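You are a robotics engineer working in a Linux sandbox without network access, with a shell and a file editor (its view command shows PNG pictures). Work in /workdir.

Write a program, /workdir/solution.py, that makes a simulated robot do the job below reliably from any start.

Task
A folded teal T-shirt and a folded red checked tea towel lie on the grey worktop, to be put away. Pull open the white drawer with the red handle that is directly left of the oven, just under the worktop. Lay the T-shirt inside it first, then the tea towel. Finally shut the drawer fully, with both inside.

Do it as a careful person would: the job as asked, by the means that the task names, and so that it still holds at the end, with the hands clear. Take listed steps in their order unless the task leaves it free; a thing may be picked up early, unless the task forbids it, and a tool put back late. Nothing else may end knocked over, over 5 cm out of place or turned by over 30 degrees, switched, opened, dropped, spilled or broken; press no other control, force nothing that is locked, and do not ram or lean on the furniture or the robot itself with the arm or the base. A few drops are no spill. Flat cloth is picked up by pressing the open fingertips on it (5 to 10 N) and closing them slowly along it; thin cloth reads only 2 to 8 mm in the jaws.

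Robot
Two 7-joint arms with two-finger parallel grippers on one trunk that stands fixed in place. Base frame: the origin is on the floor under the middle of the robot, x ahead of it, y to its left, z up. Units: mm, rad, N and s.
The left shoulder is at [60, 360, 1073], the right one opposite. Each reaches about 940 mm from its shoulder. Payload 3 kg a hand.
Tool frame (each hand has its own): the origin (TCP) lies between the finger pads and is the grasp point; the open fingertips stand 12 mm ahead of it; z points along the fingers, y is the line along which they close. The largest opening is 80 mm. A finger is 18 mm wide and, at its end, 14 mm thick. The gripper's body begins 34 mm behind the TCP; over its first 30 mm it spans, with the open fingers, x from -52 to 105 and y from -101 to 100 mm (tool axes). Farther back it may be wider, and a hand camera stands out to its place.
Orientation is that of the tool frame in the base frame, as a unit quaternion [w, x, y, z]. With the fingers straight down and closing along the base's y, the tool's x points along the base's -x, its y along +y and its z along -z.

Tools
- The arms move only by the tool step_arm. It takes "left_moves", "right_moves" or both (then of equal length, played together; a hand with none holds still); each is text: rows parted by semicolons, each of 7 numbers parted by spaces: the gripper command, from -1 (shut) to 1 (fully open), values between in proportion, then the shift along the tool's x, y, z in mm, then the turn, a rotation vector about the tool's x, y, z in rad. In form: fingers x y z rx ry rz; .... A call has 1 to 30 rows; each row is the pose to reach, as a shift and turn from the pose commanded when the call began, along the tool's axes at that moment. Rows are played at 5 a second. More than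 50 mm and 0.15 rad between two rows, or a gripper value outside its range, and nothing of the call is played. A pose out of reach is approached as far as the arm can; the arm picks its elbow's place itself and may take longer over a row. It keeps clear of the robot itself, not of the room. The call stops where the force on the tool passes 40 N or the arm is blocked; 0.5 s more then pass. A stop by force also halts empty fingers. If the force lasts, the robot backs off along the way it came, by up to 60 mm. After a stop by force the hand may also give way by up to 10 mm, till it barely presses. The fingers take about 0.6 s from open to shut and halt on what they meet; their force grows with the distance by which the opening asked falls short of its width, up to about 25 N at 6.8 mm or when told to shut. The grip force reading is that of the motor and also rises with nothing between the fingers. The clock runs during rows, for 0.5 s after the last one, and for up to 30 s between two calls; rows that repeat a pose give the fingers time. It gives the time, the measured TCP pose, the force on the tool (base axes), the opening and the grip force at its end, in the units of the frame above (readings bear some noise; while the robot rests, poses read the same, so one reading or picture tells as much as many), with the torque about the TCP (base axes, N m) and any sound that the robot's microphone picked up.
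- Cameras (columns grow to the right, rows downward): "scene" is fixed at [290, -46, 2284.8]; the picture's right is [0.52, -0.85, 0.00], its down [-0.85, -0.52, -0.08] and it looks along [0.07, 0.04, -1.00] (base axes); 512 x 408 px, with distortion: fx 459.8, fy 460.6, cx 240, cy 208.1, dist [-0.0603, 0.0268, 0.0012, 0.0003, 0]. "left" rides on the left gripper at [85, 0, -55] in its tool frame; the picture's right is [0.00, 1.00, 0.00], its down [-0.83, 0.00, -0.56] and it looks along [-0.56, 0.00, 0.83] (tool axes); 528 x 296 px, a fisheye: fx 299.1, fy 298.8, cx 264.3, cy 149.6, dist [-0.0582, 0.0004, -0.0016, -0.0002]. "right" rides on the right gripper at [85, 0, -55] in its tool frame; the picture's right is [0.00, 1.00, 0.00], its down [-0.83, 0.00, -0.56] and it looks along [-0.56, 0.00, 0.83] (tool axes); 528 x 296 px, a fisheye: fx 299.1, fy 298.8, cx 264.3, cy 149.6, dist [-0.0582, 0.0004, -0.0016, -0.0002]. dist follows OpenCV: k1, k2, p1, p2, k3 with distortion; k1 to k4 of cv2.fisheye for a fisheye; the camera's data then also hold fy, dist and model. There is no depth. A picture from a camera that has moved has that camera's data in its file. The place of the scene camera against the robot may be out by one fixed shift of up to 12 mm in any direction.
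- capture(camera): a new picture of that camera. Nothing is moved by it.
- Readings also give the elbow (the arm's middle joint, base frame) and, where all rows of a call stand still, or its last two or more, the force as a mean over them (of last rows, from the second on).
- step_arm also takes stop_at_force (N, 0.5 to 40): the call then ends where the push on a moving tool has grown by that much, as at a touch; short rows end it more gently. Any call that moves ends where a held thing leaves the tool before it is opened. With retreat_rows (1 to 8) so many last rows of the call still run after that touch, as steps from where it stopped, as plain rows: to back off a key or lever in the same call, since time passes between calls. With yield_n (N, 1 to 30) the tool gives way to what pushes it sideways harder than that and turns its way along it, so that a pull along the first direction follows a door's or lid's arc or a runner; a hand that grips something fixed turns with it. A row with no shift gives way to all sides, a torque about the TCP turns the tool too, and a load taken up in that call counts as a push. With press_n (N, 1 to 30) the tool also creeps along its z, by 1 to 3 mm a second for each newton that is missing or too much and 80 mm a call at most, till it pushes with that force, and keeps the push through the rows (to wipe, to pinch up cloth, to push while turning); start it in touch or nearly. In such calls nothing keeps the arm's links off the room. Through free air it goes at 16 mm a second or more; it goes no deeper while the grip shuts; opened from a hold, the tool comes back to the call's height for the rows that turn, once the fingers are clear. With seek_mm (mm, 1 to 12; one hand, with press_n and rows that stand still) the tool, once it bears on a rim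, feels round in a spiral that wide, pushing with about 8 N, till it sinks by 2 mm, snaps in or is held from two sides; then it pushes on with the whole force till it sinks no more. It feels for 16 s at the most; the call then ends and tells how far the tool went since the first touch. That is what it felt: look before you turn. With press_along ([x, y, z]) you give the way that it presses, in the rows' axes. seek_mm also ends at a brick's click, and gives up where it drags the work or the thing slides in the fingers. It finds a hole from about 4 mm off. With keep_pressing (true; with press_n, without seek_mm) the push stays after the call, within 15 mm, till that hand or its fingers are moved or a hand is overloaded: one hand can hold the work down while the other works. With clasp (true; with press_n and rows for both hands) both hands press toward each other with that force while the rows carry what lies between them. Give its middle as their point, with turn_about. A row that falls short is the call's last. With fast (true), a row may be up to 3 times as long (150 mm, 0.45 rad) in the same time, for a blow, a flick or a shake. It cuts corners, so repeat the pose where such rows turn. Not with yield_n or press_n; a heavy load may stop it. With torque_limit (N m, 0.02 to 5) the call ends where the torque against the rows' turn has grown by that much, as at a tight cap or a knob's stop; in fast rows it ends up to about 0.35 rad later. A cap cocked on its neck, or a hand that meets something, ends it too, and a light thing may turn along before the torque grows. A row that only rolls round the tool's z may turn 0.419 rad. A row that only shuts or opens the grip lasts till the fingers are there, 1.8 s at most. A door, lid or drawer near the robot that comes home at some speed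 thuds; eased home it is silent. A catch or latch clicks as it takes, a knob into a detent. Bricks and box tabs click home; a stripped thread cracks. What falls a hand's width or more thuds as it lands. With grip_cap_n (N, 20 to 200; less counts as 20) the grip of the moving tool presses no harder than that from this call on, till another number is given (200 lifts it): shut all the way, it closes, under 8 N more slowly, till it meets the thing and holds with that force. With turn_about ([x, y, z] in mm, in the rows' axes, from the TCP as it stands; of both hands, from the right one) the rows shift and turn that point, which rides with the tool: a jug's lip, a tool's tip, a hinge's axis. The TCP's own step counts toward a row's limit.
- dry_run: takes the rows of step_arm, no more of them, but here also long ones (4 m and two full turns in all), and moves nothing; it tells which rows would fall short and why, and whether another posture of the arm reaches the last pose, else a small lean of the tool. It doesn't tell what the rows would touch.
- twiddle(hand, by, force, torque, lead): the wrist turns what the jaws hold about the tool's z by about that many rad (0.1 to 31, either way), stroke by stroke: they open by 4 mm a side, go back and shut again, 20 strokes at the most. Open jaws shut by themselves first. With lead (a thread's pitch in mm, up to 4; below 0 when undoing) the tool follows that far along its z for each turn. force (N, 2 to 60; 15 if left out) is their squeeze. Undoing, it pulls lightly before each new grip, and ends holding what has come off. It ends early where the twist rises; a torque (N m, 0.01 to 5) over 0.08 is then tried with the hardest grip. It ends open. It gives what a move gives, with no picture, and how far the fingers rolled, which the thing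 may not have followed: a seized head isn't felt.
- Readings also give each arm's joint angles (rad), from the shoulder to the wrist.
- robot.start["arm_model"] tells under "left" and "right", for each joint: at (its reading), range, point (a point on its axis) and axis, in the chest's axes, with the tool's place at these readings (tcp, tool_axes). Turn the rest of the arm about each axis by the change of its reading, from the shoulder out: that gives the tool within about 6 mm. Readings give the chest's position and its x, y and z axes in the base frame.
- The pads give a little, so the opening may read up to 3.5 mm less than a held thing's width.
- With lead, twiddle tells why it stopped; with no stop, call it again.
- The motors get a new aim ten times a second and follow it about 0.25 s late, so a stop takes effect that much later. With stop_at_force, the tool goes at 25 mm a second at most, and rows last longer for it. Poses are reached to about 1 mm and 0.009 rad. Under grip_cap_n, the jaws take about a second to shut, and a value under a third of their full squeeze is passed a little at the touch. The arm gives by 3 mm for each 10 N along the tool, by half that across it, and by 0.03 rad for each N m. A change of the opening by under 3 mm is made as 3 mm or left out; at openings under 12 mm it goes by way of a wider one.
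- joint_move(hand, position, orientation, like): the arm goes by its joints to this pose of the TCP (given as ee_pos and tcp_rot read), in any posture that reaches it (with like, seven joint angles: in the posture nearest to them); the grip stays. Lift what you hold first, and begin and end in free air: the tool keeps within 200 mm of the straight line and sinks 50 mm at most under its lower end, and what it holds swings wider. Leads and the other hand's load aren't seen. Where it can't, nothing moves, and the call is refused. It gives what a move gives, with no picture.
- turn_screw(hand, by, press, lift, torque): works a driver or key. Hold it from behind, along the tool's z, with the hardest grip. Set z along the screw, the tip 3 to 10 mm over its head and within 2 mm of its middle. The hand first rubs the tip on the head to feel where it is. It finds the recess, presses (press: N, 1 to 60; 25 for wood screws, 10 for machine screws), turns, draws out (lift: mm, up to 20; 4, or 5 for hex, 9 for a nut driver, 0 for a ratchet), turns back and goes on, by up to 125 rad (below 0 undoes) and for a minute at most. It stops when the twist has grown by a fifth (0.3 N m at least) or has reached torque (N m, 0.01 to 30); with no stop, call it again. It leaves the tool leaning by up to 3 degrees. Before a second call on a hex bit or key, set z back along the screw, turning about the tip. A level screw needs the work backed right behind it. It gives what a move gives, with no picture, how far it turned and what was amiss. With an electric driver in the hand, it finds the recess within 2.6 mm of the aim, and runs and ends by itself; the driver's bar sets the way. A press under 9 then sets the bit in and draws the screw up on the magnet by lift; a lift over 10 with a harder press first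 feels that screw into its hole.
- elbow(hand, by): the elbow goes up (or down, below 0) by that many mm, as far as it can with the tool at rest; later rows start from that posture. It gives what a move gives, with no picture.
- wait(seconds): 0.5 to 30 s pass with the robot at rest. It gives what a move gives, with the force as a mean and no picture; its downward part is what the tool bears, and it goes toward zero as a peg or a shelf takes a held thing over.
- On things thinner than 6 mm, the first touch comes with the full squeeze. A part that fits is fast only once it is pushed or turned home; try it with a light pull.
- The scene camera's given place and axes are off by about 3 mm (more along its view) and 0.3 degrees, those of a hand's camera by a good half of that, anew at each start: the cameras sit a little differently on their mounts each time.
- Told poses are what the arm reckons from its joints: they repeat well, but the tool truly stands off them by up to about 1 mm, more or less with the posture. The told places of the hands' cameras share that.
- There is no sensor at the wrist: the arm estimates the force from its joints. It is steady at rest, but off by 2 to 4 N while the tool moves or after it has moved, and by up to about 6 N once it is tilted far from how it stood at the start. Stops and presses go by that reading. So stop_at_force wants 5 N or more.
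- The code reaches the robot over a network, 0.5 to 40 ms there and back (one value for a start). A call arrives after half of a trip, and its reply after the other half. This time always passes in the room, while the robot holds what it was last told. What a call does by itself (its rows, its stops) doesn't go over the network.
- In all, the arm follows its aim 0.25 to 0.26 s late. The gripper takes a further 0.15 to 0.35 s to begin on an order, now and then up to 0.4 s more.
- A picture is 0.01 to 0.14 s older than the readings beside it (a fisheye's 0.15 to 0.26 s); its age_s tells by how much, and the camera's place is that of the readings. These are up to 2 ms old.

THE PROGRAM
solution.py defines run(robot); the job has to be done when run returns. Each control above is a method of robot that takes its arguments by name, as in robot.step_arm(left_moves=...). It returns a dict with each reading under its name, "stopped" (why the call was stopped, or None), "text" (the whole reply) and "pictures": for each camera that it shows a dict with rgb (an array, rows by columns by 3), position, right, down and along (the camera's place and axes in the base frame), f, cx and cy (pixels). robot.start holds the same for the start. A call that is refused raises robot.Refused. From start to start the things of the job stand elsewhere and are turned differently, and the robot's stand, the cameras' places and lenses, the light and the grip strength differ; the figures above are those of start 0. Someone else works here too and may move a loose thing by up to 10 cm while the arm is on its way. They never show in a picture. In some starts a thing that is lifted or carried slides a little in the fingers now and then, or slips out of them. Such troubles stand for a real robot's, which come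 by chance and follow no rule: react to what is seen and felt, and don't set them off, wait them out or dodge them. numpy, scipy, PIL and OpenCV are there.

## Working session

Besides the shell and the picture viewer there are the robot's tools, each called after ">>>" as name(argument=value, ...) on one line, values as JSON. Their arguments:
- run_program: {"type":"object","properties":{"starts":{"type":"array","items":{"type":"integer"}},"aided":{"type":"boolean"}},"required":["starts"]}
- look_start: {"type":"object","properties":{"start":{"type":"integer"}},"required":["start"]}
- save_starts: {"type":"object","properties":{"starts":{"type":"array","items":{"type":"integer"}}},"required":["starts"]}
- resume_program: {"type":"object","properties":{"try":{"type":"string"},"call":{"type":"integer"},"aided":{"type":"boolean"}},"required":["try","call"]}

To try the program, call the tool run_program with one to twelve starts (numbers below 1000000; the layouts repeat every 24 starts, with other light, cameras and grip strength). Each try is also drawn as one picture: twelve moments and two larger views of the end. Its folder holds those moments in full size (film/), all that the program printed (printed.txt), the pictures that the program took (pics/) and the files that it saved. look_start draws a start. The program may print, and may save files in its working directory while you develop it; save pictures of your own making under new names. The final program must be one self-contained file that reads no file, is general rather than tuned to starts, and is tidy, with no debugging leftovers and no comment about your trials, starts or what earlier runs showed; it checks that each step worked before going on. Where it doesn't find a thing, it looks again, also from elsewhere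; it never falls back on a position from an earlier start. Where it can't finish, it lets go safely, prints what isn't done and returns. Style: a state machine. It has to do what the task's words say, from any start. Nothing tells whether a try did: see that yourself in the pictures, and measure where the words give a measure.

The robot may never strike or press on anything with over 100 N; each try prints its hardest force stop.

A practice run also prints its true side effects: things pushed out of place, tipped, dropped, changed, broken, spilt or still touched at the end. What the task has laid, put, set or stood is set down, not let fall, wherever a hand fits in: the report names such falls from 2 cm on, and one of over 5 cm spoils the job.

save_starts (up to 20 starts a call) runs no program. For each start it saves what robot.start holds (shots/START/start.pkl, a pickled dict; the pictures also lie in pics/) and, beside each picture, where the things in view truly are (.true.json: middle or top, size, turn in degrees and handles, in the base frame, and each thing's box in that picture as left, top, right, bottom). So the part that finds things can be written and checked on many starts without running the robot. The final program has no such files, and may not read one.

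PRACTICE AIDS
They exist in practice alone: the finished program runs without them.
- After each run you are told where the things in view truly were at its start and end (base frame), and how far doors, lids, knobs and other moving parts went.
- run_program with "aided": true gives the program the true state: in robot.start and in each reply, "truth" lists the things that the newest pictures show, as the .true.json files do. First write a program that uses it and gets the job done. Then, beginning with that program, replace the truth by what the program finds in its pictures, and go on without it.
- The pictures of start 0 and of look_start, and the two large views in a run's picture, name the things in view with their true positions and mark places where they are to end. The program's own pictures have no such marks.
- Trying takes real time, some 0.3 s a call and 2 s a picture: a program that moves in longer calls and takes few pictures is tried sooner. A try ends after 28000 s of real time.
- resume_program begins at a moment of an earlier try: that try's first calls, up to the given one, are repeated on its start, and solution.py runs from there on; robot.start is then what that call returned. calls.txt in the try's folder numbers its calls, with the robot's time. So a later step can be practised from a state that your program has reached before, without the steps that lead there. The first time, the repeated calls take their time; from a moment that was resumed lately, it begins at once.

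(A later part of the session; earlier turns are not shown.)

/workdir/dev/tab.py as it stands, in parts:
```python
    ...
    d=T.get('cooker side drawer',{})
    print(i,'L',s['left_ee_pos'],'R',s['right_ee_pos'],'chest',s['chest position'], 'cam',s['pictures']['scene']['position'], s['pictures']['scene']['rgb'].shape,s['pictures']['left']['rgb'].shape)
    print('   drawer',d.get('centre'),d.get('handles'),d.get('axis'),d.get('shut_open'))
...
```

View /workdir/dev/s18.png

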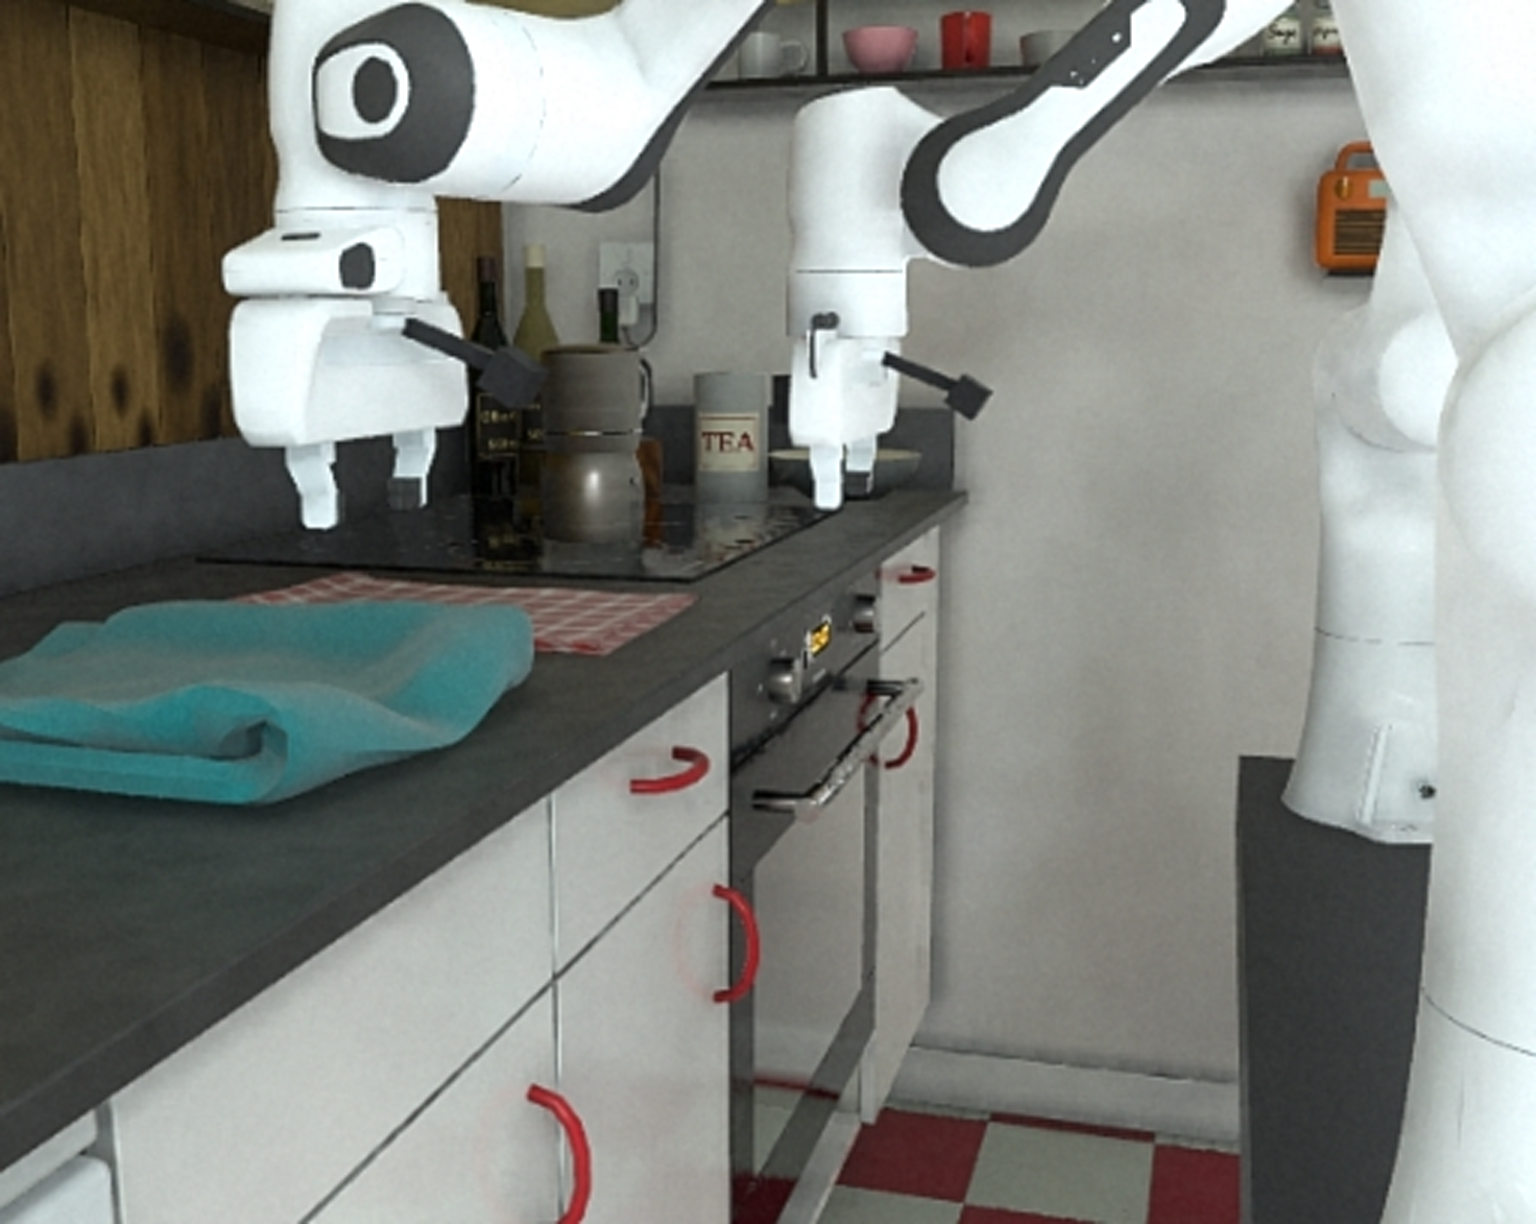

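View /workdir/dev/h0.png

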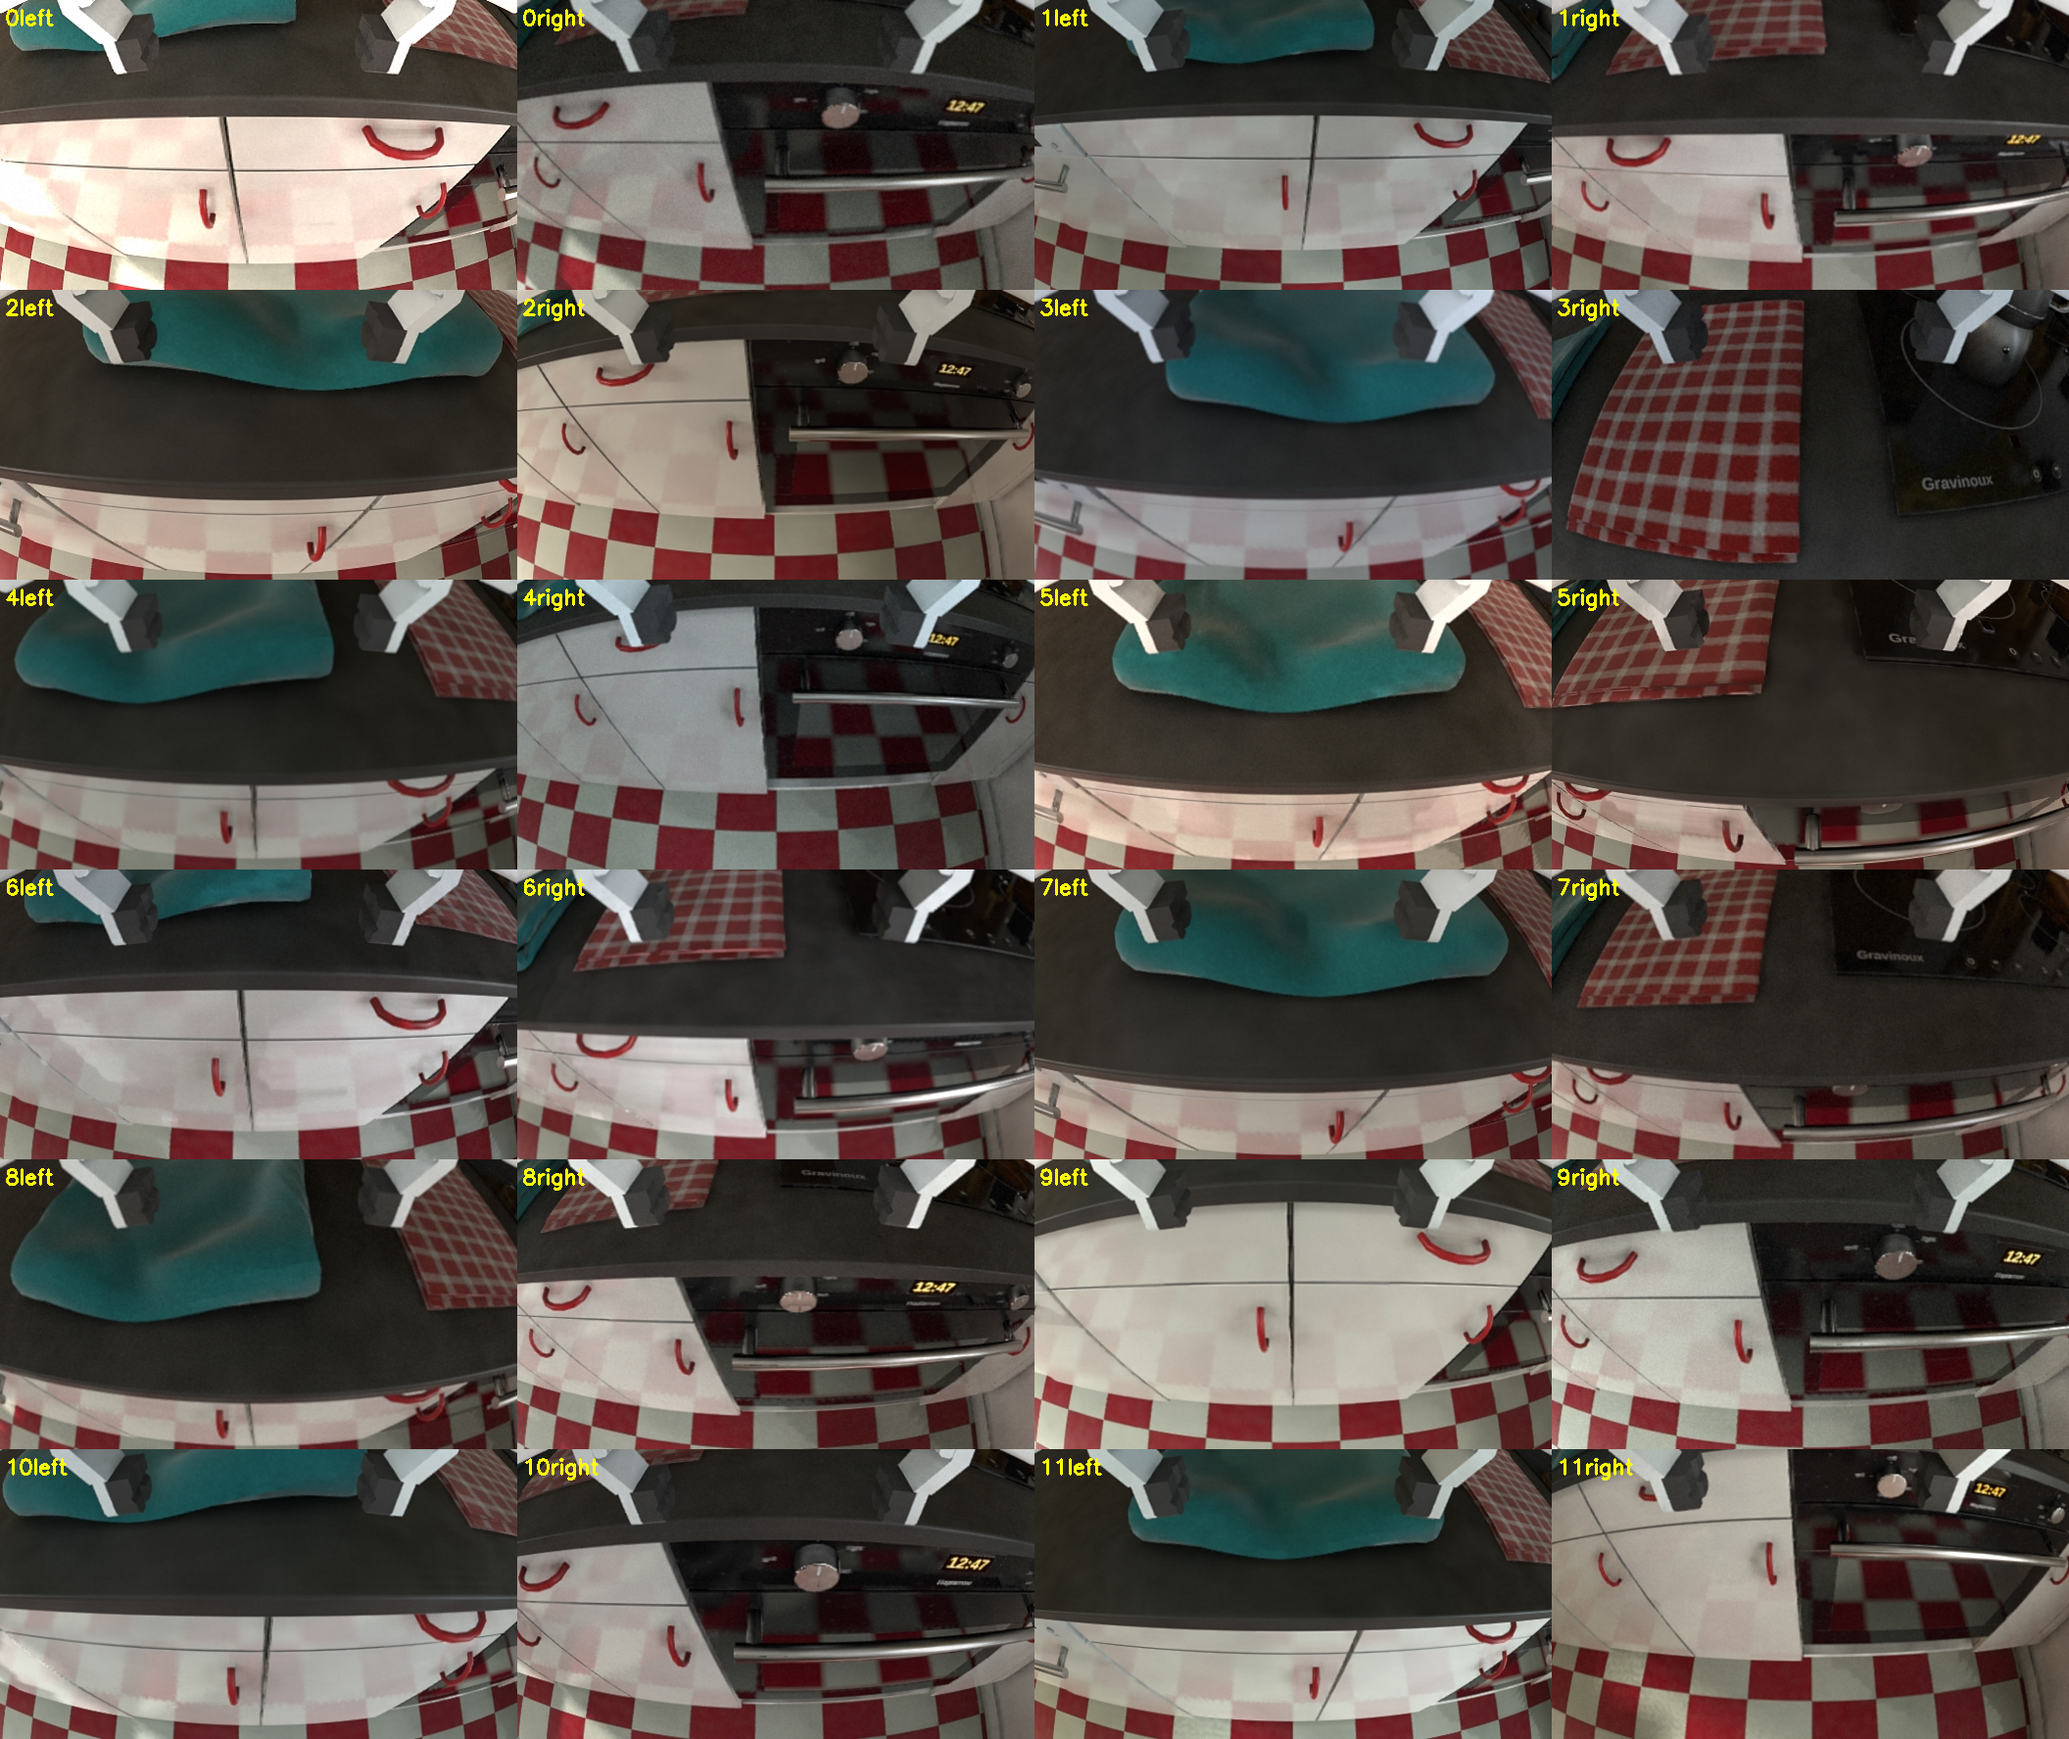

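```bash
cd /workdir; cat > dev/cam.py <<'E'
import numpy as np,cv2,pickle,json
def project(p,P):
    P=np.asarray(P,float)-np.asarray(p['position'])
    x=P@np.asarray(p['right']);y=P@np.asarray(p['down']);z=P@np.asarray(p['along'])
    k=p.get('dist')
    if p.get('model')=='fisheye':
        r=np.hypot(x,y)+1e-9;th=np.arctan2(r,z);t2=th*th
        td=th*(1+k[0]*t2+k[1]*t2**2+k[2]*t2**3+k[3]*t2**4)
        a=x/r*td;b=y/r*td;ok=th<1.4
    else:
        zz=np.maximum(z,1e-3);a=x/zz;b=y/zz;r2=a*a+b*b;ok=(z>0)&(r2<1.5)
        if k is not None:
            g=1+k[0]*r2+k[1]*r2**2+k[4]*r2**3
            a,b=a*g+2*k[2]*a*b+k[3]*(r2+2*a*a),b*g+k[2]*(r2+2*b*b)+2*k[3]*a*b
    u=p['f']*a+p['cx'];v=p.get('fy',p['f'])*b+p['cy']
    return np.where(ok,u,-1e4),np.where(ok,v,-1e4)
def ortho(p,z,xr,yr,s=1.0,grid=100):
    xs=np.arange(xr[1],xr[0],-s);ys=np.arange(yr[1],yr[0],-s)
    X,Y=np.meshgrid(xs,ys,indexing='ij')
    u,v=project(p,np.stack([X,Y,np.full_like(X,z)],-1))
    im=cv2.remap(np.ascontiguousarray(p['rgb'][:,:,::-1]),u.astype('f4'),v.astype('f4'),cv2.INTER_CUBIC)
    if grid:
        for x in range(int(np.ceil(xr[0]/grid))*grid,int(xr[1]),grid):
            r=int((xr[1]-x)/s);im[min(r,len(im)-1),::4]=(0,255,255);cv2.putText(im,str(x),(0,r),0,0.4,(0,255,255))
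        for y in range(int(np.ceil(yr[0]/grid))*grid,int(yr[1]),grid):
            c=int((yr[1]-y)/s);im[::4,min(c,im.shape[1]-1)]=(0,255,255);cv2.putText(im,str(y),(c,12),0,0.4,(0,255,255))
    return im
def front(p,x,yr,zr,s=1.0,grid=50):
    zs=np.arange(zr[1],zr[0],-s);ys=np.arange(yr[1],yr[0],-s)
    Z,Y=np.meshgrid(zs,ys,indexing='ij')
    u,v=project(p,np.stack([np.full_like(Z,x),Y,Z],-1))
    im=cv2.remap(np.ascontiguousarray(p['rgb'][:,:,::-1]),u.astype('f4'),v.astype('f4'),cv2.INTER_CUBIC)
    if grid:
        for z in range(int(np.ceil(zr[0]/grid))*grid,int(zr[1]),grid):
            r=int((zr[1]-z)/s);im[min(r,len(im)-1),::4]=(0,255,0);cv2.putText(im,str(z),(0,r),0,0.4,(0,255,0))
        for y in range(int(np.ceil(yr[0]/grid))*grid,int(yr[1]),grid):
            c=int((yr[1]-y)/s);im[::4,min(c,im.shape[1]-1)]=(0,255,0);cv2.putText(im,str(y),(c,12),0,0.4,(0,255,0))
    return im
def shot(i): return pickle.load(open(f'/workdir/shots/{i}/start.pkl','rb'))
def loadpic(path):
    p=json.load(open(path[:-4]+'.json'));p['rgb']=cv2.imread(path)[:,:,::-1];return p
E
cd dev; python3 -c "
from cam import *
a=ortho(shot(4)['pictures']['scene'],740,(-250,750),(-600,600),1.5)
b=ortho(shot(4)['pictures']['scene'],890,(100,1100),(-600,600),1.5)
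c=front(shot(9)['pictures']['left'],655,(-400,400),(560,920),1.0)
d=front(shot(9)['pictures']['right'],655,(-400,400),(560,920),1.0)
cv2.imwrite('t.png',np.vstack([np.hstack([a,b]),np.hstack([c,d])]))
"
```

```text
(no output)
```

View /workdir/dev/t.png

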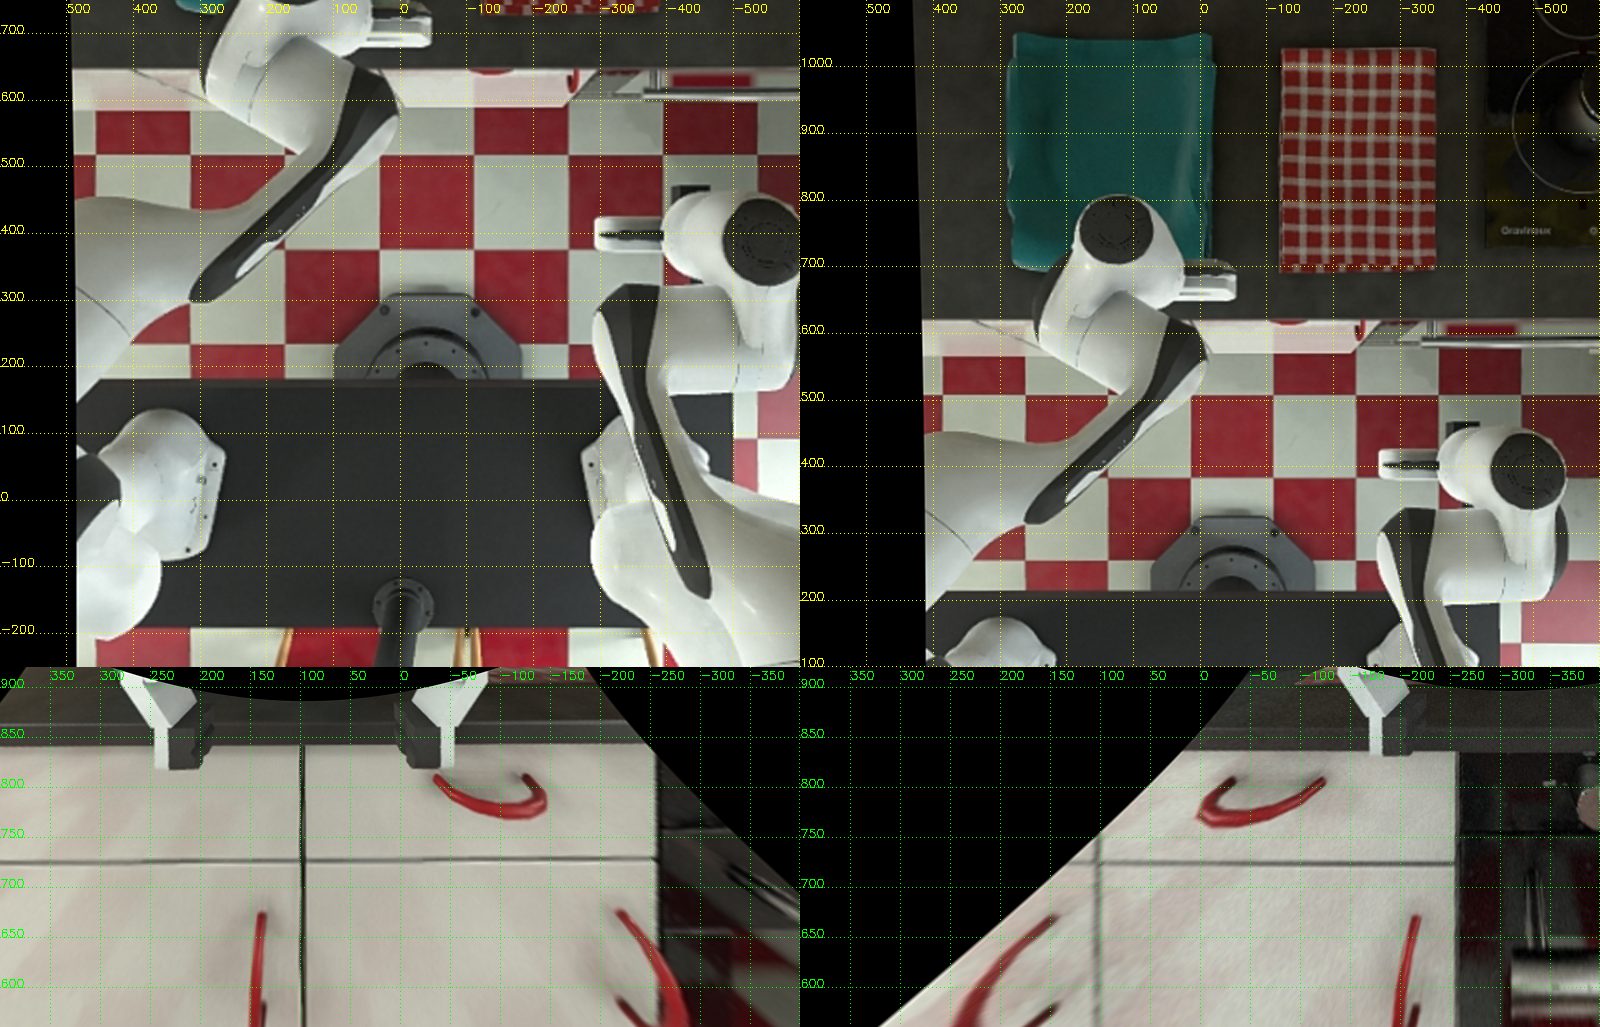

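```bash
cd /workdir/dev; cat > kin.py <<'E'
import numpy as np,pickle
from scipy.spatial.transform import Rotation as Rot
from scipy.optimize import least_squares
S=pickle.load(open('/workdir/shots/0/start.pkl','rb'));AM=S['arm_model'];CH=np.array([0,0,1073.])
def rod(a,t):
    K=np.array([[0,-a[2],a[1]],[a[2],0,-a[0]],[-a[1],a[0],0]]);return np.eye(3)+np.sin(t)*K+(1-np.cos(t))*K@K
def fk(h,q,pts=False):
    m=AM[h];R=np.eye(3);t=np.zeros(3);P=[];A=[]
    for i in range(7):
        a=np.array(m['axis'][i]);a/=np.linalg.norm(a);p=np.array(m['point'][i])
        P.append(R@p+t+CH);A.append(R@a)
        Ri=rod(a,q[i]-m['at'][i]);t=t+R@(p-Ri@p);R=R@Ri
    pos=R@np.array(m['tcp'])+t+CH;Rt=R@np.array(m['tool_axes']).T
    return (pos,Rt,np.array(P),np.array(A)) if pts else (pos,Rt)
def ik(h,pos,R,q0,it=200,center=0.05):
    rg=np.array(AM[h]['range']);q=np.array(q0,float);mid=rg.mean(1);half=(rg[:,1]-rg[:,0])/2
    for k in range(it):
        p,Rt,P,A=fk(h,q,True)
        e=np.r_[(pos-p)/300,Rot.from_matrix(R@Rt.T).as_rotvec()]
        J=np.vstack([np.cross(A,p-P).T/300,A.T])
        Ji=J.T@np.linalg.inv(J@J.T+1e-3*np.eye(6))
        dq=Ji@e
        if k<it-30: dq+=(np.eye(7)-np.linalg.pinv(J)@J)@(-center*((q-mid)/half)**5)
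        elif np.linalg.norm(e)<1e-4: break
        dq*=min(1,0.2/(np.abs(dq).max()+1e-9));q=np.clip(q+dq,rg[:,0],rg[:,1])
    p,Rt=fk(h,q)
    return q,np.linalg.norm(pos-p),Rot.from_matrix(R@Rt.T).magnitude(),np.min(np.minimum(q-rg[:,0],rg[:,1]-q))
def frame(z,x):
    z=np.array(z,float);z/=np.linalg.norm(z);x=np.array(x,float);x-=z*(x@z);x/=np.linalg.norm(x);return np.c_[x,np.cross(z,x),z]
def follow(h,way,q=None,n=8,verbose=True):
    q=np.array(AM[h]['at']) if q is None else q
    p0,R0=fk(h,q)
    for p1,R1 in way:
        p1=np.array(p1,float);rv=Rot.from_matrix(R1@R0.T).as_rotvec();w=0
        for s in np.linspace(0,1,n+1)[1:]:
            q,e,er,m=ik(h,p0+(p1-p0)*s,Rot.from_rotvec(rv*s).as_matrix()@R0,q,it=45);w=max(w,e)
        if verbose:
            P=fk(h,q,True)[2];print(h,p1.round(),'err %.0f/%.0f %.2f marg %.2f'%(e,w,er,m),q.round(2),'elbow',P[3].round(),'wrist',P[4].round())
        p0,R0=p1,R1
    return q
E
python3 -c "
from kin import *
def pit(p,side):
    p=np.radians(p);return frame([np.cos(p),0,-np.sin(p)],[0,side,0])
for h in ['left','right']:
  for side in [1,-1]:
    for y in [-130,70]:
      print(h,side,y)
      follow(h,[((430,y,900),pit(60,side)),((523,y,809),pit(20,side)),((400,y,809),pit(20,side)),((300,y,809),pit(45,side)),((170,y,809),pit(48,side))])
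"
```

```text
left 1 -130
left [ 430. -130.  900.] err 0/0 0.00 marg 0.93 [ 0.79  0.37  0.19  2.11 -1.01  0.59  0.22] elbow [ 183.  214. 1338.] wrist [ 343.  -44. 1089.]
left [ 523. -130.  809.] err 0/0 0.00 marg 0.97 [ 1.09  0.76 -0.12  1.87 -1.87  0.93  1.08] elbow [ 196.  119. 1246.] wrist [355. -89. 953.]
left [ 400. -130.  809.] err 0/0 0.00 marg 0.93 [ 1.26  0.65 -0.06  2.08 -1.74  1.08  1.15] elbow [ 143.  117. 1274.] wrist [233. -94. 955.]
left [ 300. -130.  809.] err 0/0 0.00 marg 0.82 [ 1.18  0.48  0.08  2.21 -1.44  0.78  0.93] elbow [ 138.  155. 1315.] wrist [ 203.  -77. 1005.]
left [ 170. -130.  809.] err 0/0 0.00 marg 0.76 [ 1.3   0.44  0.22  2.28 -1.25  0.88  0.99] elbow [  98.  156. 1325.] wrist [  86.  -82. 1012.]
left 1 70
left [430.  70. 900.] err 0/0 0.00 marg 0.45 [ 0.53  0.04  0.09  2.59 -1.33  0.31  0.3 ] elbow [ 137.  306. 1386.] wrist [ 349.  154. 1092.]
left [523.  70. 809.] err 0/0 0.00 marg 0.53 [ 0.62  0.5   0.12  2.38 -2.33  1.07  1.33] elbow [ 237.  222. 1310.] wrist [358.  91. 960.]
left [400.  70. 809.] err 0/0 0.00 marg 0.41 [ 0.73  0.41  0.26  2.62 -2.12  1.24  1.41] elbow [ 195.  212. 1331.] wrist [235.  85. 961.]
left [300.  70. 809.] err 0/0 0.00 marg 0.29 [ 0.66  0.19  0.38  2.74 -1.88  0.75  1.24] elbow [ 148.  254. 1369.] wrist [ 212.   99. 1014.]
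left [170.  70. 809.] err 0/0 0.00 marg 0.18 [ 0.85  0.11  0.59  2.85 -1.51  0.79  1.28] elbow [  95.  252. 1379.] wrist [  94.   95. 1019.]
left -1 -130
left [ 430. -130.  900.] err 0/0 0.00 marg 0.02 [ 2.22  1.05 -1.24  2.11  0.96  0.56  2.05] elbow [ -51.   84. 1208.] wrist [ 259.  -89. 1040.]
left [ 523. -130.  809.] err 61/61 0.21 marg 0.00 [ 2.18  1.73 -1.23  1.89  1.25  0.22  2.08] elbow [-53.  63. 996.] wrist [284. -97. 874.]
left [ 400. -130.  809.] err 65/65 0.40 marg 0.00 [ 2.59  1.73 -1.17  2.12  1.24  0.38  2.08] elbow [-163.  135.  992.] wrist [144. -76. 869.]
left [ 300. -130.  809.] err 8/53 0.20 marg 0.00 [ 2.75  1.73 -1.25  2.21  1.43  0.77  2.08] elbow [-194.  169.  998.] wrist [102. -74. 912.]
left [ 170. -130.  809.] err 101/101 0.28 marg 0.00 [ 2.86  1.73 -1.27  2.31  1.36  0.97  2.08] elbow [-215.  199. 1000.] wrist [ 77. -55. 933.]
left -1 70
left [430.  70. 900.] err 1/1 1.35 marg 0.00 [ 0.76  0.03 -0.14  2.59 -1.31  0.3   2.08] elbow [ 135.  305. 1386.] wrist [ 349.  155. 1092.]
left [523.  70. 809.] err 197/197 1.11 marg 0.00 [-1.43  1.73  0.93  2.64 -2.86  1.33  2.08] elbow [168. 652. 975.] wrist [326. 308. 869.]
left [400.  70. 809.] err 234/304 1.66 marg 0.00 [-2.86  1.73 -0.96  2.86 -2.86  0.69  1.93] elbow [-252.  379.  977.] wrist [ 50. 132. 926.]
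left [300.  70. 809.] err 245/304 0.79 marg 0.00 [-2.86  0.87 -1.12  2.74 -2.86  0.02 -0.15] elbow [-215.  361. 1250.] wrist [-95. 116. 967.]
left [170.  70. 809.] err 108/230 0.43 marg 0.00 [-2.86  1.41 -1.39  2.7  -1.82 -0.58 -1.03] elbow [-264.  369. 1109.] wrist [ -40.   60. 1016.]
right 1 -130
right [ 430. -130.  900.] err 0/0 0.00 marg 0.25 [-0.89 -0.38  1.78  2.79  0.83 -0.07  1.7 ] elbow [  39. -205. 1360.] wrist [ 251. -141. 1036.]
right [ 523. -130.  809.] err 104/104 0.49 marg 0.00 [-1.71 -1.05  2.58  2.53  0.73 -0.58  2.08] elbow [ 147.  -60. 1169.] wrist [ 283. -190.  825.]
right [ 400. -130.  809.] err 104/111 0.53 marg 0.00 [-1.41 -1.01  2.71  2.75  0.99 -0.58  2.08] elbow [  44.  -51. 1176.] wrist [ 164. -202.  835.]
right [ 300. -130.  809.] err 34/98 0.18 marg 0.00 [-1.37 -0.61  2.83  2.93  1.03 -0.58  2.08] elbow [  37. -115. 1288.] wrist [ 101. -181.  906.]
right [ 170. -130.  809.] err 0/29 0.00 marg 0.26 [-0.46 -0.7   2.54  2.74  2.28 -0.31  1.43] elbow [-148. -204. 1270.] wrist [ -33. -118.  905.]
right 1 70
right [430.  70. 900.] err 0/0 0.00 marg 0.10 [-0.9  -0.9   1.91  2.29  0.94  0.41  1.98] elbow [ -44. -105. 1249.] wrist [ 257.   35. 1039.]
right [523.  70. 809.] err 24/24 0.09 marg 0.00 [-0.97 -1.73  2.04  2.01  1.38  0.06  2.08] elbow [-53. -66. 987.] wrist [293.  34. 830.]
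right [400.  70. 809.] err 48/48 0.33 marg 0.00 [-0.5  -1.73  2.09  2.26  1.34  0.28  2.08] elbow [-175. -152.  983.] wrist [151.  16. 843.]
right [300.  70. 809.] err 0/36 0.12 marg 0.00 [-0.3  -1.71  1.97  2.39  1.53  0.71  2.08] elbow [-212. -197.  996.] wrist [103.  19. 905.]
right [170.  70. 809.] err 14/14 0.39 marg 0.00 [ 0.08 -1.73  1.93  2.46  1.43  0.98  2.08] elbow [-253. -307.  995.] wrist [-16.  -1. 928.]
right -1 -130
right [ 430. -130.  900.] err 0/0 0.00 marg 0.35 [-0.2  -0.05  0.66  2.69 -1.47  0.2   0.32] elbow [ 119. -320. 1392.] wrist [ 350. -213. 1093.]
right [ 523. -130.  809.] err 0/0 0.00 marg 0.31 [-0.03  0.54  0.59  2.52 -2.55  1.24  1.22] elbow [ 283. -320. 1308.] wrist [ 357. -160.  957.]
right [ 400. -130.  809.] err 0/0 0.00 marg 0.26 [ 0.18  0.44  0.64  2.77 -2.32  1.4   1.38] elbow [ 242. -277. 1331.] wrist [ 235. -147.  961.]
right [ 300. -130.  809.] err 0/0 0.00 marg 0.16 [ 0.09  0.14  0.83  2.88 -2.05  0.78  1.29] elbow [ 153. -291. 1378.] wrist [ 213. -154. 1015.]
right [ 170. -130.  809.] err 0/0 0.00 marg 0.03 [ 0.33 -0.01  1.08  3.01 -1.58  0.71  1.36] elbow [  70. -280. 1389.] wrist [  95. -148. 1020.]
right -1 70
right [430.  70. 900.] err 0/0 0.00 marg 0.78 [ 0.28  0.32  0.63  2.26 -1.22  0.61  0.32] elbow [ 202. -269. 1352.] wrist [ 350.  -14. 1093.]
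right [523.  70. 809.] err 0/0 0.00 marg 0.74 [ 0.63  0.69  0.31  2.07 -2.12  1.14  1.09] elbow [ 257. -185. 1267.] wrist [355.  30. 953.]
right [400.  70. 809.] err 0/0 0.00 marg 0.77 [ 0.81  0.59  0.35  2.27 -1.94  1.27  1.19] elbow [ 205. -165. 1292.] wrist [233.  38. 957.]
right [300.  70. 809.] err 0/0 0.00 marg 0.65 [ 0.74  0.43  0.47  2.39 -1.63  0.89  1.02] elbow [ 181. -199. 1330.] wrist [ 207.   24. 1008.]
right [170.  70. 809.] err 0/0 0.00 marg 0.58 [ 0.9   0.39  0.6   2.46 -1.41  0.96  1.11] elbow [ 138. -187. 1339.] wrist [  90.   31. 1015.]
```

```bash
cd /workdir/dev; cat > base.py <<'E'
import time
import numpy as np, cv2
from scipy.spatial.transform import Rotation as Rot

HANDS = ("left", "right")
SIDE = {"left": 1.0, "right": -1.0}

def frame(z, x):
    z = np.array(z, float); z /= np.linalg.norm(z)
    x = np.array(x, float); x -= z * (x @ z); x /= np.linalg.norm(x)
    return np.c_[x, np.cross(z, x), z]

def pitched(deg, side):
    p = np.radians(deg)
    return frame([np.cos(p), 0, -np.sin(p)], [0, side, 0])

def down(yaw=0, lean=0, lean_dir=0):
    R = Rot.from_euler("z", yaw, degrees=True).as_matrix() @ frame([0, 0, -1], [-1, 0, 0])
    d = np.radians(lean_dir)
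    return Rot.from_rotvec(np.radians(lean) * np.array([np.sin(d), -np.cos(d), 0])).as_matrix() @ R

class Bot:
    def __init__(s, robot):
        s.r = robot; s.last = dict(robot.start); s.grip = {h: (1.0 if robot.start[h + "_width"] > 70 else robot.start[h + "_width"] / 40 - 1 if robot.start[h + "_gripper_force"] < 10 else -1.0) for h in HANDS}; s.n = 0
    def take(s, rep):
        s.last.update(rep); s.n += 1; return rep
    def pos(s, h): return np.array(s.last[h + "_ee_pos"], float)
    def rot(s, h):
        w, x, y, z = s.last[h + "_tcp_rot"]; return Rot.from_quat([x, y, z, w]).as_matrix()
    def force(s, h): return np.array(s.last[h + "_force"], float)
    def show(s, tag, hands=HANDS):
        for h in hands:
            print(f"[{s.n}] {tag} t={s.last['time_s']} {h} p={s.last[h+'_ee_pos']} F={s.last[h+'_force']} w={s.last[h+'_width']} g={s.last[h+'_gripper_force']} q={s.last[h+'_joint angles']} stop={s.last['stopped']}")
    def move(s, ways, mm=35, rad=0.12, hold=0, **opt):
        """ways: hand -> list of (pos, rot, grip); lists of equal length"""
        cur = {h: (s.pos(h), s.rot(h), s.grip[h]) for h in ways}
        rows = {h: [] for h in ways}
        for i in range(len(next(iter(ways.values())))):
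            nxt = {}
            for h in ways:
                w = list(ways[h][i]) + [None] * 3
                nxt[h] = tuple(cur[h][k] if w[k] is None else (np.array(w[k], float) if k < 2 else w[k]) for k in range(3))
            rv = {h: Rot.from_matrix(nxt[h][1] @ cur[h][1].T).as_rotvec() for h in ways}
            n = int(np.ceil(max(max(np.linalg.norm(nxt[h][0] - cur[h][0]) / mm, np.linalg.norm(rv[h]) / rad, 1e-6) for h in ways)))
            for k in range(1, n + 1):
                for h in ways:
                    a = k / n
                    rows[h].append((cur[h][0] + a * (nxt[h][0] - cur[h][0]), Rot.from_rotvec(a * rv[h]).as_matrix() @ cur[h][1], cur[h][2] + a * (nxt[h][2] - cur[h][2])))
            cur = nxt
        for h in ways: rows[h] += [rows[h][-1]] * hold
        return s.play(rows, **opt)
    def play(s, rows, **opt):
        total = len(next(iter(rows.values())))
        for i in range(0, total, 30):
            args = {}
            for h in rows:
                p0, R0 = s.pos(h), s.rot(h)
                args[h + "_moves"] = ";".join(" ".join(f"{v:.4f}" for v in np.r_[g, R0.T @ (p - p0), Rot.from_matrix(R0.T @ R).as_rotvec()]) for p, R, g in rows[h][i:i + 30])
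                s.grip[h] = rows[h][i:i + 30][-1][2]
            rep = s.take(s.r.step_arm(**args, **opt))
            if rep["stopped"]:
                print("STOP", rep["stopped"]); break
        return rep
    def thing(s, name):
        for t in s.last.get("truth", []):
            if t["name"] == name: return t
E
cat > e1.py <<'E'
def run(robot):
    b = Bot(robot)
    print(type(robot.start["truth"]))
    t0 = time.time()
    H = np.array(b.thing("cooker side drawer")["handles"][0])
    b.move({"left": [((H[0] - 130, H[1] + 120, 1000), pitched(70, 1)), (H + [-110, 0, 50], pitched(20, 1), 0.2)], "right": [((430, -400, 1100),), ((430, -400, 1100),)]})
    b.show("pre"); print(b.last["text"], list(b.last["pictures"]), time.time() - t0)
    b.move({"left": [(H + [-45, 0, 16],), (H + [2, 0, -1],)]}, mm=20)
    b.show("at", ["left"])
    b.move({"left": [(None, None, -1)]}, hold=3)
    b.show("grip", ["left"])
    b.move({"left": [(H + [-30, 0, 0],)]}, mm=8)
    b.show("pull", ["left"])
    b.move({"left": [(H + [-110, 0, 0],)]}, mm=20)
    b.show("pull", ["left"])
    b.move({"left": [(H + [-220, 0, 0], pitched(45, 1))]}, mm=20)
    b.show("pull", ["left"])
    b.move({"left": [((165, H[1], H[2]), pitched(45, 1))]}, mm=20)
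    b.show("pull", ["left"]); print(b.last["text"])
    b.move({"left": [(None, None, 0.0)]}, hold=2)
    p = b.pos("left")
    b.move({"left": [(p + [-30, 0, 30],), (p + [0, 0, 150],), ((330, 100, 1100), down())]})
    b.show("up", ["left"])
    b.move({"left": [((380, H[1] + 120, 1050), down())], "right": [((380, H[1] - 150, 1050), down())]})
    b.show("look")
    for c in ["scene", "left", "right"]: robot.capture(camera=c)
    print(time.time() - t0)
E
cat base.py e1.py > ../solution.py
```

```text
(no output)
```

>>> run_program(starts=[0], aided=true)

```text
start 0: the program ran to its end; ended at 24 s after 13 calls; force stops 0; side effects: none; picture: runs/003_start0/film.png
truly, at the start (base frame, mm): cooker side drawer middle [758.0, -80.0, 778.0], slid to 0.0 (shut 0.0, open 405.0); t-shirt middle [738.0, 182.0, 903.0], its own corners (two of the hem, then the upper outer ends) [[924.0, 137.0, 898.0], [926.0, 226.0, 898.0], [774.0, 116.0, 903.0], [785.0, 246.0, 899.0]], the middle of its top edge [893.0, 181.0, 896.0], 28% lying open; tea towel middle [750.0, -179.0, 893.0], its own corners [[583.0, -64.0, 891.0], [585.0, -69.0, 893.0], [592.0, -68.0, 894.0], [596.0, -68.0, 896.0]], 27% lying open; oven mode dial middle [543.0, -390.0, 807.0], turned to -0.0 degrees (shut 0.0, open 270.0); hob power key middle [644.0, -530.0, 896.0], slid to -0.0 (shut 0.0, open 2.0); hob minus key middle [644.0, -570.0, 896.0], slid to -0.0 (shut 0.0, open 2.0); hob plus key middle [644.0, -610.0, 896.0], slid to -0.0 (shut 0.0, open 2.0); hob one zone key middle [644.0, -670.0, 896.0], slid to -0.0 (shut 0.0, open 2.0); moka pot middle [805.0, -515.0, 940.0], turned -105.0 degrees; moka pot top middle [798.0, -539.0, 1034.0], turned -105.0 degrees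; moka pot lid middle [804.0, -516.0, 1087.0], turned to -0.0 degrees (shut 0.0, open 105.0); hob two zone key middle [644.0, -710.0, 896.0], slid to -0.0 (shut 0.0, open 2.0)
truly, at the end (base frame, mm): cooker side drawer middle [400.0, -80.0, 778.0], slid to 357.9 (shut 0.0, open 405.0); t-shirt middle [738.0, 182.0, 903.0], its own corners (two of the hem, then the upper outer ends) [[924.0, 137.0, 898.0], [926.0, 226.0, 898.0], [774.0, 116.0, 903.0], [785.0, 246.0, 899.0]], the middle of its top edge [893.0, 181.0, 896.0], 28% lying open; cooker side drawer top [463.0, -80.0, 749.0], turned -90.0 degrees; tea towel middle [750.0, -179.0, 893.0], its own corners [[583.0, -64.0, 891.0], [585.0, -69.0, 893.0], [592.0, -68.0, 894.0], [596.0, -68.0, 896.0]], 27% lying open; oven mode dial middle [543.0, -390.0, 807.0], turned to -0.0 degrees (shut 0.0, open 270.0); hob power key middle [644.0, -530.0, 896.0], slid to -0.0 (shut 0.0, open 2.0)
truly, parts that move: cooker side drawer slides from 0 (shut) to 405 (open) mm: 0 at the start, 0 to 357.9 on the way, 357.9 at the end; oven mode dial turns from 0 (shut) to 270 (open) degrees: -0 at the start, -0 to -0 on the way, -0 at the end; hob power key slides from 0 (shut) to 2 (open) mm: -0 at the start, -0 to -0 on the way, -0 at the end; hob minus key slides from 0 (shut) to 2 (open) mm: -0 at the start, -0 to -0 on the way, -0 at the end; hob plus key slides from 0 (shut) to 2 (open) mm: -0 at the start, -0 to -0 on the way, -0 at the end; hob one zone key slides from 0 (shut) to 2 (open) mm: -0 at the start, -0 to -0 on the way, -0 at the end; moka pot lid turns from 0 (shut) to 105 (open) degrees: -0 at the start, -0 to -0 on the way, -0 at the end; hob two zone key slides from 0 (shut) to 2 (open) mm: -0 at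 the start, -0 to -0 on the way, -0 at the end
torque: [0.02, 0.34, -0.08]
right_width: 80.0
right_gripper_force: 0.1
right_joint angles: [-0.072, -0.571, -0.031, 2.55, -0.019, 1.162, -0.091]
right_elbow: [-41.2, -355.1, 1383.0]
left joints allow a turn about the tool's z of: [4.712, -1.047]
right joints allow a turn about the tool's z of: [2.967, -4.538]
chest position: [-0.2, 0.2, 1073.1]
chest axes: [[1.0, 0.0, 0.0001], [0.0, 1.0, -0.0002], [-0.0001, 0.0002, 1.0]] [] 5.572535991668701
[2] at t=6.9 left p=[522.5, -79.2, 808.1] F=[-6.6, 0.0, 5.0] w=48.2 g=0.0 q=[0.654, 0.705, 0.3, 2.046, -2.119, 1.147, 1.094] stop=None
[3] grip t=8.8 left p=[523.8, -79.0, 809.2] F=[-5.1, 0.3, 5.5] w=10.4 g=24.9 q=[0.658, 0.705, 0.297, 2.044, -2.122, 1.154, 1.093] stop=None
[4] pull t=10.1 left p=[496.5, -79.0, 809.2] F=[5.0, -0.4, 7.1] w=10.4 g=25.0 q=[0.677, 0.679, 0.319, 2.098, -2.084, 1.178, 1.107] stop=None
[5] pull t=11.6 left p=[412.9, -78.9, 809.2] F=[5.4, 2.6, 5.4] w=10.4 g=25.2 q=[0.759, 0.625, 0.389, 2.231, -1.972, 1.29, 1.166] stop=None
[6] pull t=13.4 left p=[303.1, -79.8, 810.0] F=[4.3, 9.8, 10.0] w=10.3 g=25.0 q=[0.658, 0.464, 0.564, 2.356, -1.637, 0.937, 1.002] stop=None
[7] pull t=15.3 left p=[164.6, -79.7, 810.2] F=[5.4, 8.0, 11.4] w=10.3 g=24.8 q=[0.836, 0.461, 0.707, 2.416, -1.436, 1.089, 1.129] stop=None
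time_s: 15.3
left_ee_pos: [164.6, -79.7, 810.2]
left_tcp_rot: [0.269, 0.653, 0.654, 0.271]
left_force: [5.4, 8.0, 11.4]
left_ft_torque: [0.54, -0.08, 0.19]
left_width: 10.3
left_gripper_force: 24.8
left_joint angles: [0.836, 0.461, 0.707, 2.416, -1.436, 1.089, 1.129]
left_elbow: [152.0, 178.1, 1328.1]
right_ee_pos: [430.0, -399.6, 1100.1]
right_tcp_rot: [0.0, 0.0, 1.0, 0.0]
right_force: [1.9, -0.2, 0.8]
right_ft_torque: [0.04, 0.35, -0.2]
right_width: 80.0
right_gripper_force: 0.2
right_joint angles: [-0.072, -0.571, -0.031, 2.548, -0.019, 1.162, -0.091]
right_elbow: [-41.2, -355.1, 1383.0]
left joints allow a turn about the tool's z of: [4.712, -0.873]
chest position: [0.0, 0.3, 1073.1]
chest axes: [[1.0, 0.0, -0.0001], [0.0, 1.0, -0.0002], [0.0001, 0.0002, 1.0]]
[9] up t=21.9 left p=[330.0, 98.5, 1096.8] F=[-2.0, -0.6, -1.3] w=40.3 g=0.1 q=[0.581, -0.567, 0.162, 2.548, 0.11, 1.152, 0.674] stop=None
[10] look t=23.8 left p=[380.1, 40.4, 1049.9] F=[1.2, -1.0, -0.4] w=40.3 g=0.1 q=[0.557, -0.267, 0.222, 2.416, 0.059, 0.988, 0.735] stop=None
[10] look t=23.8 right p=[380.1, -230.3, 1049.8] F=[1.1, 0.3, 0.4] w=80.0 g=0.0 q=[0.126, -0.639, 0.25, 2.714, 0.168, 1.058, 0.246] stop=None
34.405542850494385
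```

```bash
cd /workdir; ls -R runs/003_start0; cat runs/003_start0/calls.txt | cut -c1-200; head -20 runs/003_start0/printed.txt
```

```text
runs/003_start0:
calls.txt
film
film.png
pics
printed.txt
solution.py

runs/003_start0/film:
00_0s.png
01_0s.png
02_7s.png
03_7s.png
04_13s.png
05_13s.png
06_22s.png
07_22s.png
08_24s.png
09_24s.png
10_24s.png
11_24s.png

runs/003_start0/pics:
000_left.json
000_left.png
000_right.json
000_right.png
000_scene.json
000_scene.png
014_scene.json
014_scene.png
015_left.json
015_left.png
016_right.json
016_right.png
1 5.0 s step_arm
2 6.9 s step_arm
3 8.8 s step_arm
4 10.1 s step_arm
5 11.6 s step_arm
6 13.4 s step_arm
7 15.3 s step_arm
8 17.2 s step_arm
9 21.9 s step_arm
10 23.8 s step_arm
11 23.8 s capture
12 23.8 s capture
13 23.8 s capture
<class 'list'>
[1] pre t=5.0 left p=[413.1, -80.1, 859.9] F=[1.9, -1.1, 3.0] w=48.2 g=0.0 q=[0.726, 0.487, 0.424, 2.283, -1.918, 1.237, 1.093] stop=None
[1] pre t=5.0 right p=[429.8, -399.7, 1100.1] F=[2.4, 0.3, 1.3] w=80.0 g=0.1 q=[-0.072, -0.571, -0.031, 2.55, -0.019, 1.162, -0.091] stop=None
time_s: 5.0
left_ee_pos: [413.1, -80.1, 859.9]
left_tcp_rot: [0.407, 0.58, 0.578, 0.405]
left_force: [1.9, -1.1, 3.0]
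left_ft_torque: [0.29, 0.21, 0.1]
left_width: 48.2
left_gripper_force: 0.0
left_joint angles: [0.726, 0.487, 0.424, 2.283, -1.918, 1.237, 1.093]
left_elbow: [197.9, 192.1, 1317.0]
right_ee_pos: [429.8, -399.7, 1100.1]
right_tcp_rot: [0.0, 0.0, 1.0, 0.0]
right_force: [2.4, 0.3, 1.3]
right_ft_torque: [0.02, 0.34, -0.08]
right_width: 80.0
right_gripper_force: 0.1
right_joint angles: [-0.072, -0.571, -0.031, 2.55, -0.019, 1.162, -0.091]
right_elbow: [-41.2, -355.1, 1383.0]
```

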